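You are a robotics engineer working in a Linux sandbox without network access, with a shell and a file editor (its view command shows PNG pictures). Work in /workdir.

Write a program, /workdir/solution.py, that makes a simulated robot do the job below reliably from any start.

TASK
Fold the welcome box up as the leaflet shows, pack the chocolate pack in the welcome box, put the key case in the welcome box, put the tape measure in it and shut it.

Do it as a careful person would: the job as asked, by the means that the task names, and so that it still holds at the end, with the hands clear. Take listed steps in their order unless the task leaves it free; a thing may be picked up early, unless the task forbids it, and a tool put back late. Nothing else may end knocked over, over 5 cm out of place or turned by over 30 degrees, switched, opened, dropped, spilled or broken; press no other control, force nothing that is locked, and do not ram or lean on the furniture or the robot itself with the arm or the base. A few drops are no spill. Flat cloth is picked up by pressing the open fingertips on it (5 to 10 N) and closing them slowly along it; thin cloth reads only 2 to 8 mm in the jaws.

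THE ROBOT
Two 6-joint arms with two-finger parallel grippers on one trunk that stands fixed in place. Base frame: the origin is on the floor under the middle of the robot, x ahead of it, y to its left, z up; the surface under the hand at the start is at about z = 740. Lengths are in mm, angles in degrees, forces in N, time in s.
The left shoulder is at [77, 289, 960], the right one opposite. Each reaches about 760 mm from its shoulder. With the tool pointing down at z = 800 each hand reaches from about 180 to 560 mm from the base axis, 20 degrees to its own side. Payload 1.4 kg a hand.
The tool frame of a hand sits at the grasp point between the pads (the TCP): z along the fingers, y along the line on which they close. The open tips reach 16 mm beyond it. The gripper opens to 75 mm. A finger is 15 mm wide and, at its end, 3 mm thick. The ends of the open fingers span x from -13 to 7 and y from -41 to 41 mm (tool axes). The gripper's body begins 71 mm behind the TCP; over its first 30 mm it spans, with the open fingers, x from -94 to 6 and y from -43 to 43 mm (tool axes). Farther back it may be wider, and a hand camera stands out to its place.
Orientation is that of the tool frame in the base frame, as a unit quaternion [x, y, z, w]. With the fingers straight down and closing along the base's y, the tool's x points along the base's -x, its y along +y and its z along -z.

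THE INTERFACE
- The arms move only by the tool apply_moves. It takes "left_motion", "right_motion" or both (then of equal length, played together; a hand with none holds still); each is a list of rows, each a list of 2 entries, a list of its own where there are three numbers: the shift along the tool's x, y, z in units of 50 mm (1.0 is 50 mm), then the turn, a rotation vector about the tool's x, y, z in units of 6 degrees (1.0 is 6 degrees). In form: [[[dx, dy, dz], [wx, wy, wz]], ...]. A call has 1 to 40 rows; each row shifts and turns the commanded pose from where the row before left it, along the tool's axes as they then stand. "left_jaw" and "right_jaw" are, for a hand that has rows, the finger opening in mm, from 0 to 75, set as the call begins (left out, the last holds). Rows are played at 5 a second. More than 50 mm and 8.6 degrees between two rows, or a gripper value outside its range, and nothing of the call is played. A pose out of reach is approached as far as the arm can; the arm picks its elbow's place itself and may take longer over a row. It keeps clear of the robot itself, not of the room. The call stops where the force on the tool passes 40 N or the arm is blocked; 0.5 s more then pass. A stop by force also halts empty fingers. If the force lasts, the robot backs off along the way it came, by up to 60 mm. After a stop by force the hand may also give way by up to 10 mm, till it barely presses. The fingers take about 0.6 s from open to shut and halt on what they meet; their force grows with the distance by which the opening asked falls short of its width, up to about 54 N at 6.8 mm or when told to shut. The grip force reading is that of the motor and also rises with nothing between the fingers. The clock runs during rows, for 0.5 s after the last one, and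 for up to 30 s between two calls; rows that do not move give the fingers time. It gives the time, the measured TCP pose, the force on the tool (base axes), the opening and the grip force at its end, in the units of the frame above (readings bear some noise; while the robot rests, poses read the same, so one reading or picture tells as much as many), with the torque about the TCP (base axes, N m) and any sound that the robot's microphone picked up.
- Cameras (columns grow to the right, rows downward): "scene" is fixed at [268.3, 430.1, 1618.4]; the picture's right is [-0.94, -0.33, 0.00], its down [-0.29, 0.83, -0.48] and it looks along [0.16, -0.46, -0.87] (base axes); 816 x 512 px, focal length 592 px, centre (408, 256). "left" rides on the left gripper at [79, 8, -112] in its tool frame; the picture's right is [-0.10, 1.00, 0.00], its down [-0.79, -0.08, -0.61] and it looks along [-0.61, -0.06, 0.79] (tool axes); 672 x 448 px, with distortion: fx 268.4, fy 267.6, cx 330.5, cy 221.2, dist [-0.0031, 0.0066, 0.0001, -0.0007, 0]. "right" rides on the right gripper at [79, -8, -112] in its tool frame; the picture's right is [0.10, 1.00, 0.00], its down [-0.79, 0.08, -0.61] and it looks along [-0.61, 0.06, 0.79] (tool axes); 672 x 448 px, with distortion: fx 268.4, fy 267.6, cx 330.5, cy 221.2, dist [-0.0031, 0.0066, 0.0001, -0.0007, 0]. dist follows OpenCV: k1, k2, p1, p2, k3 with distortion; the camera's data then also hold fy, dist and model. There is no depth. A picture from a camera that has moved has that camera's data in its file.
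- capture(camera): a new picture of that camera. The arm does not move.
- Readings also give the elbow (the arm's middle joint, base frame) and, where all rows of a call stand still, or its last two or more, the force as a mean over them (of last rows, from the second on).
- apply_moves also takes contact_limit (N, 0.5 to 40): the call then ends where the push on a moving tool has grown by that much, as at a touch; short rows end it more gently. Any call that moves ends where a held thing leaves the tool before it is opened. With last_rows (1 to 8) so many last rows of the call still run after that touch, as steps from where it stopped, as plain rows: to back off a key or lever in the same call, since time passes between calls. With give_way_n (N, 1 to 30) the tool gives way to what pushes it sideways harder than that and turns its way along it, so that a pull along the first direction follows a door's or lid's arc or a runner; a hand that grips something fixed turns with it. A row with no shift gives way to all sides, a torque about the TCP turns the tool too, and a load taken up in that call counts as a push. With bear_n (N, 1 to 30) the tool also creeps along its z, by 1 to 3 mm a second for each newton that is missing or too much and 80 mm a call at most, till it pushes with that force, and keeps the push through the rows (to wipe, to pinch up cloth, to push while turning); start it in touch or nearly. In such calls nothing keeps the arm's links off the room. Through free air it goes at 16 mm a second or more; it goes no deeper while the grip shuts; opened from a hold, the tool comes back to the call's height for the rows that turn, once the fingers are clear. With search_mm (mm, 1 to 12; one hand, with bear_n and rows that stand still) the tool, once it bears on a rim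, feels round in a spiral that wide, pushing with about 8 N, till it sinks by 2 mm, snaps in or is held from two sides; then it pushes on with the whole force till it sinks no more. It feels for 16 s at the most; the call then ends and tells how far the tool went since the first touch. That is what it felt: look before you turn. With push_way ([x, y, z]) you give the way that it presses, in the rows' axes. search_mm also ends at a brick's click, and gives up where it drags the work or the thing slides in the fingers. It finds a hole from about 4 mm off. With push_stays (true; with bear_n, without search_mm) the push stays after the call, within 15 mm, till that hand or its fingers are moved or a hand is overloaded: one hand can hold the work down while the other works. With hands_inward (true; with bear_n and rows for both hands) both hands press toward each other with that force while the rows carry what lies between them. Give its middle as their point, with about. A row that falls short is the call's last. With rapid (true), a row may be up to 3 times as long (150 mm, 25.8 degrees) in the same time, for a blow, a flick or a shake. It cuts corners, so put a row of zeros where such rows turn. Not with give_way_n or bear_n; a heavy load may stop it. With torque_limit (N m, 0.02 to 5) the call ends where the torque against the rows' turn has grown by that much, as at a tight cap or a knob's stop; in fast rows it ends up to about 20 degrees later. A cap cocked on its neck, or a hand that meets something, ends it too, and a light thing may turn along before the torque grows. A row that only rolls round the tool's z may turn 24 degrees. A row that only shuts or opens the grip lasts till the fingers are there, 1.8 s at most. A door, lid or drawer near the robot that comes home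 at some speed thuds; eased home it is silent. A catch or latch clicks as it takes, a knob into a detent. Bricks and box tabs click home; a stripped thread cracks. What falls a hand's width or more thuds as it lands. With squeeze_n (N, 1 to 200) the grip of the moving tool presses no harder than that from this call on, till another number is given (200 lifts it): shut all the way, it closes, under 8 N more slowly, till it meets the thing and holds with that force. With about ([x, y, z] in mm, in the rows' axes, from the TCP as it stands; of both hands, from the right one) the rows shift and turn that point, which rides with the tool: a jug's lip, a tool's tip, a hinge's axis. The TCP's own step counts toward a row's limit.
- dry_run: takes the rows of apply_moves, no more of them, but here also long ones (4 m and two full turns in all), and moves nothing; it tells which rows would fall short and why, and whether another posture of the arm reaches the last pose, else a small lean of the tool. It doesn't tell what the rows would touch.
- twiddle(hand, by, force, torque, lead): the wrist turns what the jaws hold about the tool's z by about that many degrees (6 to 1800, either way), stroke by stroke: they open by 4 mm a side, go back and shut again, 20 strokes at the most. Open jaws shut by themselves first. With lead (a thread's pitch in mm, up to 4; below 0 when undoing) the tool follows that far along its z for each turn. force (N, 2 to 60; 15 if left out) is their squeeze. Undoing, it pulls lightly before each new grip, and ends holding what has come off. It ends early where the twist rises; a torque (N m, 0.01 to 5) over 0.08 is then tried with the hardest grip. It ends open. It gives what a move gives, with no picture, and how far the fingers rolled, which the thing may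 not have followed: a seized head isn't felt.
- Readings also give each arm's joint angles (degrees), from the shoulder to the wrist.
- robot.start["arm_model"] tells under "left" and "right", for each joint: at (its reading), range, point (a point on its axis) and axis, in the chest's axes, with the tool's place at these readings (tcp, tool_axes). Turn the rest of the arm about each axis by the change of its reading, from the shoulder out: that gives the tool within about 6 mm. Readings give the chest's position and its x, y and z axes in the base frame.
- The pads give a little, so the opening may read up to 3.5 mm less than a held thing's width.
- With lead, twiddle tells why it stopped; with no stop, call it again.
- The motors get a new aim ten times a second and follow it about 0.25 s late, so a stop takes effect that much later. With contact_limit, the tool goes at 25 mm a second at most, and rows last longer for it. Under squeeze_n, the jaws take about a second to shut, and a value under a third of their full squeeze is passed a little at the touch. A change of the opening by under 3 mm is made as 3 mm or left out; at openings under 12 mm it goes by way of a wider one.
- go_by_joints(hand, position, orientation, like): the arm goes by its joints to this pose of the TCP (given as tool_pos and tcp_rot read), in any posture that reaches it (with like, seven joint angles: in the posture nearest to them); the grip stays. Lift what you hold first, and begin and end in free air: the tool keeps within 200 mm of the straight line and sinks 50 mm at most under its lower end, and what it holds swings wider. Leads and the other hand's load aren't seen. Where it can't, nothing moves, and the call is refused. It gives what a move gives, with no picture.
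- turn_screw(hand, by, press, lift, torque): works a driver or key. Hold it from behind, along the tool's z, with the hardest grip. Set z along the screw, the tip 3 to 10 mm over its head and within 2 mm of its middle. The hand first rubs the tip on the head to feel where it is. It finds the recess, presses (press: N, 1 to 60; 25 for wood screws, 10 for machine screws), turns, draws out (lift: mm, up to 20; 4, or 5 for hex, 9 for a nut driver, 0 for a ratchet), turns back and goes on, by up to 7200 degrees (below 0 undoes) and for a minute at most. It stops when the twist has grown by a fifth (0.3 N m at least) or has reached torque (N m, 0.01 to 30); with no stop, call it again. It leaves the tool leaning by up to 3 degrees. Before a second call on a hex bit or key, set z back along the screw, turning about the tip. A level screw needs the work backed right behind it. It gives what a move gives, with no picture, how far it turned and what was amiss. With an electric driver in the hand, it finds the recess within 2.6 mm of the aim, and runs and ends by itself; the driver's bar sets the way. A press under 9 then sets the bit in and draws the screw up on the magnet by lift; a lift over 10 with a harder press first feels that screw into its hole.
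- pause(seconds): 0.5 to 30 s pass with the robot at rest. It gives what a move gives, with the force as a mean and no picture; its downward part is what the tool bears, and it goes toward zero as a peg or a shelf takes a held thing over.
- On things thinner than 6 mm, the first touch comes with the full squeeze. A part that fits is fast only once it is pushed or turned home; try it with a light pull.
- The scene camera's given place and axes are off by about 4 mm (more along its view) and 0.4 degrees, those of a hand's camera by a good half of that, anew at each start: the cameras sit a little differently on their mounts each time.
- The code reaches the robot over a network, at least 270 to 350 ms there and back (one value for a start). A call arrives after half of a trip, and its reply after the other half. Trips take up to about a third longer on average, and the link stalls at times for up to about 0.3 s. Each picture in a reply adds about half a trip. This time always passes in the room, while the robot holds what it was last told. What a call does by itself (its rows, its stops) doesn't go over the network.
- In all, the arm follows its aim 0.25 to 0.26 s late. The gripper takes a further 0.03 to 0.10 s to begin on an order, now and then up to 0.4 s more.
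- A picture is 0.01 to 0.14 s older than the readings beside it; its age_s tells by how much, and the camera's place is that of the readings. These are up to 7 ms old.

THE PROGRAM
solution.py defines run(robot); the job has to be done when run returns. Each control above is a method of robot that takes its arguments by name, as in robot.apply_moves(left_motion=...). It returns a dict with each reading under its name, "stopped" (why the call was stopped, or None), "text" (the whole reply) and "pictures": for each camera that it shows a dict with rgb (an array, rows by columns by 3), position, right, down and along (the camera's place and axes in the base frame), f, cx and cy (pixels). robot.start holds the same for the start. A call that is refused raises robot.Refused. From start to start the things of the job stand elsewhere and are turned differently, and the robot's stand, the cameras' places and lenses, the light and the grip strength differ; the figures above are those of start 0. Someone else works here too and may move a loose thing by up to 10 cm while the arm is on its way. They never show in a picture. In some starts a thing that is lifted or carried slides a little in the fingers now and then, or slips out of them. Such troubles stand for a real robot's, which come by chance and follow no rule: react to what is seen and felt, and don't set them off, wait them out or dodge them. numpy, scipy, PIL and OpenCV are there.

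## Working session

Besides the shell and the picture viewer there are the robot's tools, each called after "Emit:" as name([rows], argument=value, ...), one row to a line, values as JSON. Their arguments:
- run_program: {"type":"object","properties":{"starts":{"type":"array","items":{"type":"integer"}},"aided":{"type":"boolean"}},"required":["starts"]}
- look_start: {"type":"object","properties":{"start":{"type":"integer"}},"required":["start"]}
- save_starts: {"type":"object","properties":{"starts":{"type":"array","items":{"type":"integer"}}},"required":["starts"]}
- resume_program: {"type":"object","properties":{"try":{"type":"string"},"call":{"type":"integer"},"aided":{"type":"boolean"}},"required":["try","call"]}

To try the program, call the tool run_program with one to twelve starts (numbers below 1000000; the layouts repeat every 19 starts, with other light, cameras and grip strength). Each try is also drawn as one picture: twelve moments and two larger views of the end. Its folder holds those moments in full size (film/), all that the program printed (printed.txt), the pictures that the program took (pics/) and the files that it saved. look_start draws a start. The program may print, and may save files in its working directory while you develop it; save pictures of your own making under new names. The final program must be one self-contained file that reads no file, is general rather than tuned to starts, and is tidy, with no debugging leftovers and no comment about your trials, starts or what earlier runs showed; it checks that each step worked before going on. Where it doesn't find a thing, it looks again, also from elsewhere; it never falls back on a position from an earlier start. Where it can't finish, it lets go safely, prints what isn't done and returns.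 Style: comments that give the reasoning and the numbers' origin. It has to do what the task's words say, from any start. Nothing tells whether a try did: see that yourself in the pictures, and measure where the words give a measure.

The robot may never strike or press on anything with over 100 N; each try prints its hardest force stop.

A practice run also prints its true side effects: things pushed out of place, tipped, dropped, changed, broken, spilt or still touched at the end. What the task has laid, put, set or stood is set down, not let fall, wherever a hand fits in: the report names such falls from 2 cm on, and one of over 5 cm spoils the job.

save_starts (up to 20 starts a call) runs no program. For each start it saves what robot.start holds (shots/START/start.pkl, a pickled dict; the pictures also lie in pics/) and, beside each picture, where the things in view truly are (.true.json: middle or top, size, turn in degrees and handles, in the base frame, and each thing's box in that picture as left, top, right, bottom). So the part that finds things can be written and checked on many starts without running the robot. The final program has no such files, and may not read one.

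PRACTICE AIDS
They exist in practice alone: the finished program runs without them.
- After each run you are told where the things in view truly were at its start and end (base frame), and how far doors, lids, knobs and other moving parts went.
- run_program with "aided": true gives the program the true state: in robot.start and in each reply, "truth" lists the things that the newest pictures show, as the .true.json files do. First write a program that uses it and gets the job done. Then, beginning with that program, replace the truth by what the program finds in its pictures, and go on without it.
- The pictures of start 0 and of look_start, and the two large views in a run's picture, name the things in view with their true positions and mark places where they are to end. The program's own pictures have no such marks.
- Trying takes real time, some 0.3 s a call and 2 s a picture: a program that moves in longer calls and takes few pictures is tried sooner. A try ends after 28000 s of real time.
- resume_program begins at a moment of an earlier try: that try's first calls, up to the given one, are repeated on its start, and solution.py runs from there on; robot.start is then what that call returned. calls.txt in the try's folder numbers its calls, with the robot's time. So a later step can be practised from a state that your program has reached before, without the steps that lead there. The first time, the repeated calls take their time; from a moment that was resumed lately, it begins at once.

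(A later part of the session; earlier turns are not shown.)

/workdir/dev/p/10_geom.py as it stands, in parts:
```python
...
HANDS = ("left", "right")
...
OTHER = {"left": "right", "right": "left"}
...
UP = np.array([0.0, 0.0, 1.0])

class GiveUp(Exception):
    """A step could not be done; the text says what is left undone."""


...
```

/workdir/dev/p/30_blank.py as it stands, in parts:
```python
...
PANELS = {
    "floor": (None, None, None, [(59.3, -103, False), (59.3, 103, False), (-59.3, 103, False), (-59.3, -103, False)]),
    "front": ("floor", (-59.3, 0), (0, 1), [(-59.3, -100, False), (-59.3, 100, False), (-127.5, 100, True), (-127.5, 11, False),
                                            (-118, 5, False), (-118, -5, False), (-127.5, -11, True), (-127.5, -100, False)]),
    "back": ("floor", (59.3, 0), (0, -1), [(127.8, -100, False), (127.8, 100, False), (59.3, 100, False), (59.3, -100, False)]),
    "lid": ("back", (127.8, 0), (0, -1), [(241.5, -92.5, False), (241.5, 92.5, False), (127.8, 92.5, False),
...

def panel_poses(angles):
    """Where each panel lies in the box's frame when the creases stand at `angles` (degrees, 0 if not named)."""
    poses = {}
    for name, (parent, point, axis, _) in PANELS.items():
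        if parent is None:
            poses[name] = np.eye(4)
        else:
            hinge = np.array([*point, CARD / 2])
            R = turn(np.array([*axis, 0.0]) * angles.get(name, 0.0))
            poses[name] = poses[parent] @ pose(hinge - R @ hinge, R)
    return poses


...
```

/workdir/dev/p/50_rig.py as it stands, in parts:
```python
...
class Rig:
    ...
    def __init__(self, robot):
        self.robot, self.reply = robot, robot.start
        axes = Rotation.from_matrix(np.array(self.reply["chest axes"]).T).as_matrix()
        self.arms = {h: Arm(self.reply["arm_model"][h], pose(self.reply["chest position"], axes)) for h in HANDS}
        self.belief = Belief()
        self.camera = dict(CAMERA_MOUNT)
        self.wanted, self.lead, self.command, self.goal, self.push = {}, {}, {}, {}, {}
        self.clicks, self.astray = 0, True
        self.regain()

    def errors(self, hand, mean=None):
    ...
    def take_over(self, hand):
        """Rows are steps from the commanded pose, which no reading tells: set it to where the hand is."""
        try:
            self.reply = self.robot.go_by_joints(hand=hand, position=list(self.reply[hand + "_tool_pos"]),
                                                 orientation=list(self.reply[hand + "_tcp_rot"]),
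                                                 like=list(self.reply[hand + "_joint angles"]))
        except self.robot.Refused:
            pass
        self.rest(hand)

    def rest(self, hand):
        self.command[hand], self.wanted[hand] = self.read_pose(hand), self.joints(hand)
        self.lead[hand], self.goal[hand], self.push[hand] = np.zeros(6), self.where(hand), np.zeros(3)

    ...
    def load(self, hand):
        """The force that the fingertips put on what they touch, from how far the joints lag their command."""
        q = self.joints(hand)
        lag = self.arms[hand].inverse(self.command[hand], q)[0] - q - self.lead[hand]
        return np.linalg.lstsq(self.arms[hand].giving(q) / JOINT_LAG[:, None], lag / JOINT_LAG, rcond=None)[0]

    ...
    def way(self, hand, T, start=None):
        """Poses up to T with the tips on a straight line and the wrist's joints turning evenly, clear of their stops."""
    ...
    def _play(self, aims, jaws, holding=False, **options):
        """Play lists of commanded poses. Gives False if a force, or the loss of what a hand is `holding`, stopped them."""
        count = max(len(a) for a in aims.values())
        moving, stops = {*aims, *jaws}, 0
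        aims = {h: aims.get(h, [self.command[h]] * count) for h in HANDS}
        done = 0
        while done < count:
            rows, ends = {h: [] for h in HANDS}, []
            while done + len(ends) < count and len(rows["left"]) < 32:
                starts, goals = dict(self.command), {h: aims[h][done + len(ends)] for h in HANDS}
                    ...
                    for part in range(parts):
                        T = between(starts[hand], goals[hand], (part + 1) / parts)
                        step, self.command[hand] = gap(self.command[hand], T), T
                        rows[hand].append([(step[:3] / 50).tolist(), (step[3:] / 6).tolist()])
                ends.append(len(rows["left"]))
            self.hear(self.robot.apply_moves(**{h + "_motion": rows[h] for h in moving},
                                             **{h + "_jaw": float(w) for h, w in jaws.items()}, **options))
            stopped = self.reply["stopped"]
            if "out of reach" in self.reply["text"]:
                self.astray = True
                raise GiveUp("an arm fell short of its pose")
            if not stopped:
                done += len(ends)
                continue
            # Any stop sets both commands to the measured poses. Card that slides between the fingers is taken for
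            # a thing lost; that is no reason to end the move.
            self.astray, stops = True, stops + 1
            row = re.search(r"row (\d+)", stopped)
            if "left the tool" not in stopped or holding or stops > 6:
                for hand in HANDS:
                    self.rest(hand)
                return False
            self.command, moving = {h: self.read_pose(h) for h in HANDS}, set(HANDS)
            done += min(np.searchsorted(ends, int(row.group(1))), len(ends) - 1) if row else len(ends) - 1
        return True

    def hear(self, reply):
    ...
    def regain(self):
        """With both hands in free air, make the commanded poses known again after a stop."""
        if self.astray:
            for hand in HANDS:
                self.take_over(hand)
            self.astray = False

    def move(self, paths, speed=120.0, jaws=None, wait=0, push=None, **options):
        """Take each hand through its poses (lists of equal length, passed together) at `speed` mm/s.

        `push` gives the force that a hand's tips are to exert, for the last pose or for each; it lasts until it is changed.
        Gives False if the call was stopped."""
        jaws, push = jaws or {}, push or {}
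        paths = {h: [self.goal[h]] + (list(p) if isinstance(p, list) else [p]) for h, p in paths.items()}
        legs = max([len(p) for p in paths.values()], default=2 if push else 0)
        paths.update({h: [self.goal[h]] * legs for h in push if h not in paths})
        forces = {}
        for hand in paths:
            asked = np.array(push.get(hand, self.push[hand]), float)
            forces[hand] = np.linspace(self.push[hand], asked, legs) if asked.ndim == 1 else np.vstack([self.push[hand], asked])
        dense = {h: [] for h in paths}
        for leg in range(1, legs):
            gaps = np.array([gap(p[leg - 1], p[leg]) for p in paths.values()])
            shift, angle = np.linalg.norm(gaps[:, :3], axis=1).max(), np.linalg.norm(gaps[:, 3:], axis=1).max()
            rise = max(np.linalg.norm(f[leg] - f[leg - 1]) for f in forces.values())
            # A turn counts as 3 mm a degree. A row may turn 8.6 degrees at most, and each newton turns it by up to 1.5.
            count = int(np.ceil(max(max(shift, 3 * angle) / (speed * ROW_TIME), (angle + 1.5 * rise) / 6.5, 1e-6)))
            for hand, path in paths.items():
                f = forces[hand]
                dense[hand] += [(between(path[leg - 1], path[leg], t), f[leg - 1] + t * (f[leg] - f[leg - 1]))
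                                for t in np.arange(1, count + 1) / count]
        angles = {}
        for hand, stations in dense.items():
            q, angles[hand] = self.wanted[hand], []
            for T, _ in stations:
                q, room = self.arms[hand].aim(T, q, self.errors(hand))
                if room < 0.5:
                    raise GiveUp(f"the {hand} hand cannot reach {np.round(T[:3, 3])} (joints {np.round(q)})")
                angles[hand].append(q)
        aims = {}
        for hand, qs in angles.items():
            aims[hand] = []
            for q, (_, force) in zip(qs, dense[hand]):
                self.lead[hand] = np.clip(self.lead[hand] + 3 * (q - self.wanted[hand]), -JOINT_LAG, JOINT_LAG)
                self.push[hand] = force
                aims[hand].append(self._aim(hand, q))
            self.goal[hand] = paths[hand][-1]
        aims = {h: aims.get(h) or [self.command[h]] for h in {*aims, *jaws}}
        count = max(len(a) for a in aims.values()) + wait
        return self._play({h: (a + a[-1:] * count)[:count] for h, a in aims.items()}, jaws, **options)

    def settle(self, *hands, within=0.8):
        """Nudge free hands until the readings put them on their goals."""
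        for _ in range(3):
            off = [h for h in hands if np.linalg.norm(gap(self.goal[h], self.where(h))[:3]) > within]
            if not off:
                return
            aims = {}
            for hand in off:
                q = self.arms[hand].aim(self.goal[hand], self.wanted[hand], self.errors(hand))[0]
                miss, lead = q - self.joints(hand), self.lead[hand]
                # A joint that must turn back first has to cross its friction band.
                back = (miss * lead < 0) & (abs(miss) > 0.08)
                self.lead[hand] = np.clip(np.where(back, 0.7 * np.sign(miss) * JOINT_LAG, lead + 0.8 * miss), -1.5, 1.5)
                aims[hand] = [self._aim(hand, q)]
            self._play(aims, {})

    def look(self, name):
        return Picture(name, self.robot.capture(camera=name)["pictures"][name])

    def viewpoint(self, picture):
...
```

View /workdir/start0/pics/000_scene.png

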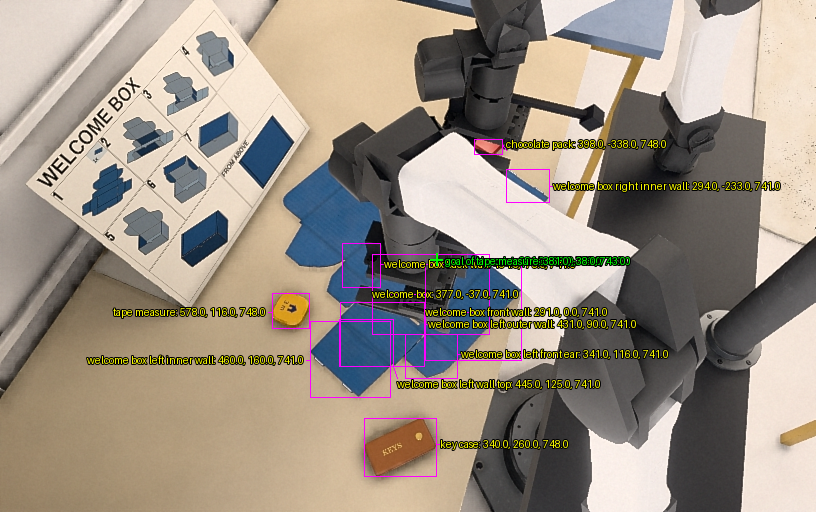

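```bash
cd /workdir; python3 - <<'E'
import json,glob,pickle
for n in range(19):
    seen={}
    for f in sorted(glob.glob('shots/%d/pics/*.true.json'%n)):
        for t in json.load(open(f))['things']:
            if 'now' not in t: seen.setdefault(t['name'],t)
    st=pickle.load(open('shots/%d/start.pkl'%n,'rb'))
    print(n, [(k[:9],[int(x) for x in v.get('centre',v.get('top'))[:2]],int(v['yaw']),[int(x) for x in v['size']]) for k,v in seen.items() if k not in('welcome box inside','chocolate pack','key case','tape measure')], 'cam',[int(x) for x in st['pictures']['scene']['position']])
E
ls runs | tail -5; ls runs/054*/
```

```text
0 [('welcome b', [377, -37], -113, [206, 118, 3])] cam [268, 430, 1618]
1 [('welcome b', [394, -95], -72, [206, 118, 3])] cam [325, -827, 1429]
2 [('welcome b', [370, 42], -98, [206, 118, 3])] cam [85, -1015, 1579]
3 [('welcome b', [471, -100], -112, [206, 118, 3])] cam [3, -1287, 1933]
4 [('welcome b', [330, 34], -86, [206, 118, 3])] cam [136, -702, 1478]
5 [('welcome b', [352, 148], -116, [206, 118, 3])] cam [232, -541, 1539]
6 [('welcome b', [368, -5], -96, [206, 118, 3])] cam [106, -749, 1429]
7 [('welcome b', [355, -33], -95, [206, 118, 3])] cam [205, -136, 1823]
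8 [('welcome b', [350, -25], -85, [206, 118, 3])] cam [-274, -1262, 1922]
9 [('welcome b', [336, 64], -83, [206, 118, 3])] cam [230, -584, 1496]
10 [('welcome b', [389, 30], -75, [206, 118, 3])] cam [302, -720, 1447]
11 [('welcome b', [361, 5], -75, [206, 118, 3])] cam [78, -853, 1761]
12 [('welcome b', [400, -141], -78, [206, 118, 3])] cam [109, -1081, 1696]
13 [('welcome b', [375, -6], -123, [206, 118, 3])] cam [125, -356, 1855]
14 [('welcome b', [383, -38], -79, [206, 118, 3])] cam [239, 515, 1669]
15 [('welcome b', [391, -114], -115, [206, 118, 3])] cam [278, -773, 1529]
16 [('welcome b', [460, -31], -82, [206, 118, 3])] cam [136, -1000, 1644]
17 [('welcome b', [402, -53], -117, [206, 118, 3])] cam [246, -718, 1465]
18 [('welcome b', [370, 1], -63, [206, 118, 3])] cam [324, -691, 1538]
050_start2
051_start2
052_start2
053_start2
054_start2
calls.txt
ck_entry.pkl
ck_pressed.pkl
film
film.png
log.txt
pics
printed.txt
s388_entry_s.png
s389_entry_l.png
s396_pressed_s.png
s400_end_s.png
s401_end_l.png
solution.py
```

```bash
cd /workdir; cp -r dev/p dev/p_old; python3 - <<'E'
import re
p='dev/p/10_geom.py'; s=open(p).read()
s=s.replace('''class GiveUp(Exception):
    """A step could not be done; the text says what is left undone."""
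''','''class Snag(Exception):
    """A step went wrong; the hands back off, look and try again."""


class GiveUp(Exception):
    """A step could not be done in several tries."""
''')
open(p,'w').write(s)
p='dev/p/50_rig.py'; s=open(p).read()
s=s.replace('''        self.clicks, self.astray = 0, True
        self.regain()
''','''        self.clicks, self.astray, self.holder = 0, True, None
        self.angles = dict.fromkeys(CREASES, 0.0)       # the creases as last seen, or as a step should have left them
        self.regain()
''')
s=s.replace('''        """Play lists of commanded poses. Gives False if a force, or the loss of what a hand is `holding`, stopped them."""''',
'''        """Play lists of commanded poses. A stop by force, or by the loss of what a hand is `holding`, is a snag."""''')
s=s.replace('''                raise GiveUp("an arm fell short of its pose")
''','''                stopped = "an arm fell short of its pose"
''').replace('''            if "out of reach" in self.reply["text"]:
                self.astray = True
''','''            if not stopped and "out of reach" in self.reply["text"]:
''')
s=s.replace('''                    self.rest(hand)
                return False
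''','''                    self.rest(hand)
                raise Snag(stopped)
''').replace('''len(ends) - 1) if row else len(ends) - 1
        return True
''','''len(ends) - 1) if row else len(ends) - 1
''')
s=s.replace('''it lasts until it is changed.
        Gives False if the call was stopped."""''','''it lasts until it is changed."""''')
s=s.replace('''        paths.update({h: [self.goal[h]] * legs for h in push if h not in paths})
''','''        braced = self.holder and OTHER[self.holder] in push and self.holder not in push
        paths.update({h: [self.goal[h]] * legs for h in (HANDS if braced else push) if h not in paths})
''')
s=s.replace('''        dense = {h: [] for h in paths}
''','''        if braced:
            # The hand that holds the box down takes half of the other's level push; the table's friction takes the rest.
            forces[self.holder][1:, :2] = -0.5 * forces[OTHER[self.holder]][1:, :2]
        dense = {h: [] for h in paths}
''')
s=s.replace('''raise GiveUp(f"the {hand} hand cannot reach''','''raise Snag(f"the {hand} hand cannot reach''')
s=s.replace('''        return self._play({h: (a + a[-1:] * count)[:count] for h, a in aims.items()}, jaws, **options)
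''','''        self._play({h: (a + a[-1:] * count)[:count] for h, a in aims.items()}, jaws, **options)

    def travel(self, stops, speed=180.0, **options):
        """Take the hands through free air by way of their stops."""
        paths = {}
        for hand, poses in stops.items():
            poses = poses if isinstance(poses, list) else [poses]
            paths[hand] = [T for start, end in zip([self.goal[hand]] + poses, poses) for T in self.way(hand, end, start)]
        count = max(len(p) for p in paths.values())
        self.move({h: (p + p[-1:] * count)[:count] for h, p in paths.items()}, speed, **options)

    def hold_down(self, hand, T, newtons):
        """Set shut fingertips on the box's floor at T, from just above, and keep them pressed there."""
        self.move({hand: T}, 40)
        self.move({}, push={hand: -newtons * UP})
        self.holder = hand

    def let_up(self):
        hand, self.holder = self.holder, None
        self.move({}, push={hand: np.zeros(3)})
''')
open(p,'w').write(s)
p='dev/p/30_blank.py'; s=open(p).read()
s=s.replace('''

def panel_poses(angles):''','''CREASES = [name for name in PANELS if name != "floor"]
HALF_DEPTH, HALF_WIDTH, WALL = 59.3, 103.0, 68.5     # from the floor's middle to its creases; the walls' height
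LID, TUCK = 113.7, 63.0                              # from crease to crease or end
SIDE_FLAP = 142.5                                    # outer wall, top and inner wall together


def panel_poses(angles):''')
open(p,'w').write(s)
E
python3 - <<'E'
import json,glob
for n in range(19):
    seen={}
    for f in sorted(glob.glob('/workdir/shots/%d/pics/*.true.json'%n)):
        for t in json.load(open(f))['things']:
            if 'now' not in t: seen.setdefault(t['name'],t)
    print(n,[(k[:4],[int(x) for x in v['centre'][:2]],int(v['yaw']),[int(x) for x in v['size']]) for k,v in seen.items() if k in('chocolate pack','key case','tape measure')])
E
```

```text
0 [('choc', [398, -338], -22, [110, 50, 16]), ('key ', [340, 260], -136, [95, 48, 16]), ('tape', [578, 116], 88, [52, 52, 16])]
1 [('choc', [463, -464], -21, [110, 50, 16]), ('key ', [566, 205], 32, [95, 48, 16]), ('tape', [651, 312], -134, [52, 52, 16])]
2 [('choc', [313, -299], 97, [110, 50, 16]), ('key ', [379, 376], -167, [95, 48, 16]), ('tape', [575, 325], -155, [52, 52, 16])]
3 [('choc', [559, -461], 159, [110, 50, 16]), ('key ', [399, 314], -151, [95, 48, 16]), ('tape', [472, 198], -135, [52, 52, 16])]
4 [('choc', [320, -344], 159, [110, 50, 16]), ('key ', [581, 428], -20, [95, 48, 16]), ('tape', [587, 266], -149, [52, 52, 16])]
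5 [('choc', [512, -251], 112, [110, 50, 16]), ('key ', [371, 472], -120, [95, 48, 16]), ('tape', [569, 359], 15, [52, 52, 16])]
6 [('choc', [411, -416], -123, [110, 50, 16]), ('key ', [436, 300], 118, [95, 48, 16]), ('tape', [299, 187], -18, [52, 52, 16])]
7 [('choc', [352, -375], -70, [110, 50, 16]), ('key ', [415, 371], -99, [95, 48, 16]), ('tape', [477, 241], -164, [52, 52, 16])]
8 [('choc', [347, -386], 97, [110, 50, 16]), ('key ', [245, 184], 92, [95, 48, 16]), ('tape', [275, 328], 81, [52, 52, 16])]
9 [('choc', [487, -270], -62, [110, 50, 16]), ('key ', [304, 372], 146, [95, 48, 16]), ('tape', [524, 379], -13, [52, 52, 16])]
10 [('choc', [333, -318], -169, [110, 50, 16]), ('key ', [438, 363], 176, [95, 48, 16]), ('tape', [390, 494], 154, [52, 52, 16])]
11 [('choc', [364, -328], -135, [110, 50, 16]), ('key ', [660, 268], 85, [95, 48, 16]), ('tape', [501, 394], -122, [52, 52, 16])]
12 [('choc', [462, -485], -167, [110, 50, 16]), ('key ', [412, 188], 145, [95, 48, 16]), ('tape', [579, 219], 158, [52, 52, 16])]
13 [('choc', [323, -543], -45, [110, 50, 16]), ('key ', [352, 263], -52, [95, 48, 16]), ('tape', [503, 276], -90, [52, 52, 16])]
14 [('choc', [417, -435], -83, [110, 50, 16]), ('key ', [359, 399], 151, [95, 48, 16]), ('tape', [543, 257], 81, [52, 52, 16])]
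15 [('choc', [373, -454], -47, [110, 50, 16]), ('key ', [467, 248], -39, [95, 48, 16]), ('tape', [526, 130], 97, [52, 52, 16])]
16 [('choc', [462, -382], 10, [110, 50, 16]), ('key ', [684, 239], -138, [95, 48, 16]), ('tape', [435, 341], -34, [52, 52, 16])]
17 [('choc', [491, -393], 3, [110, 50, 16]), ('key ', [288, 214], 101, [95, 48, 16]), ('tape', [464, 333], -91, [52, 52, 16])]
18 [('choc', [333, -336], 11, [110, 50, 16]), ('key ', [310, 341], -13, [95, 48, 16]), ('tape', [522, 310], 135, [52, 52, 16])]
```

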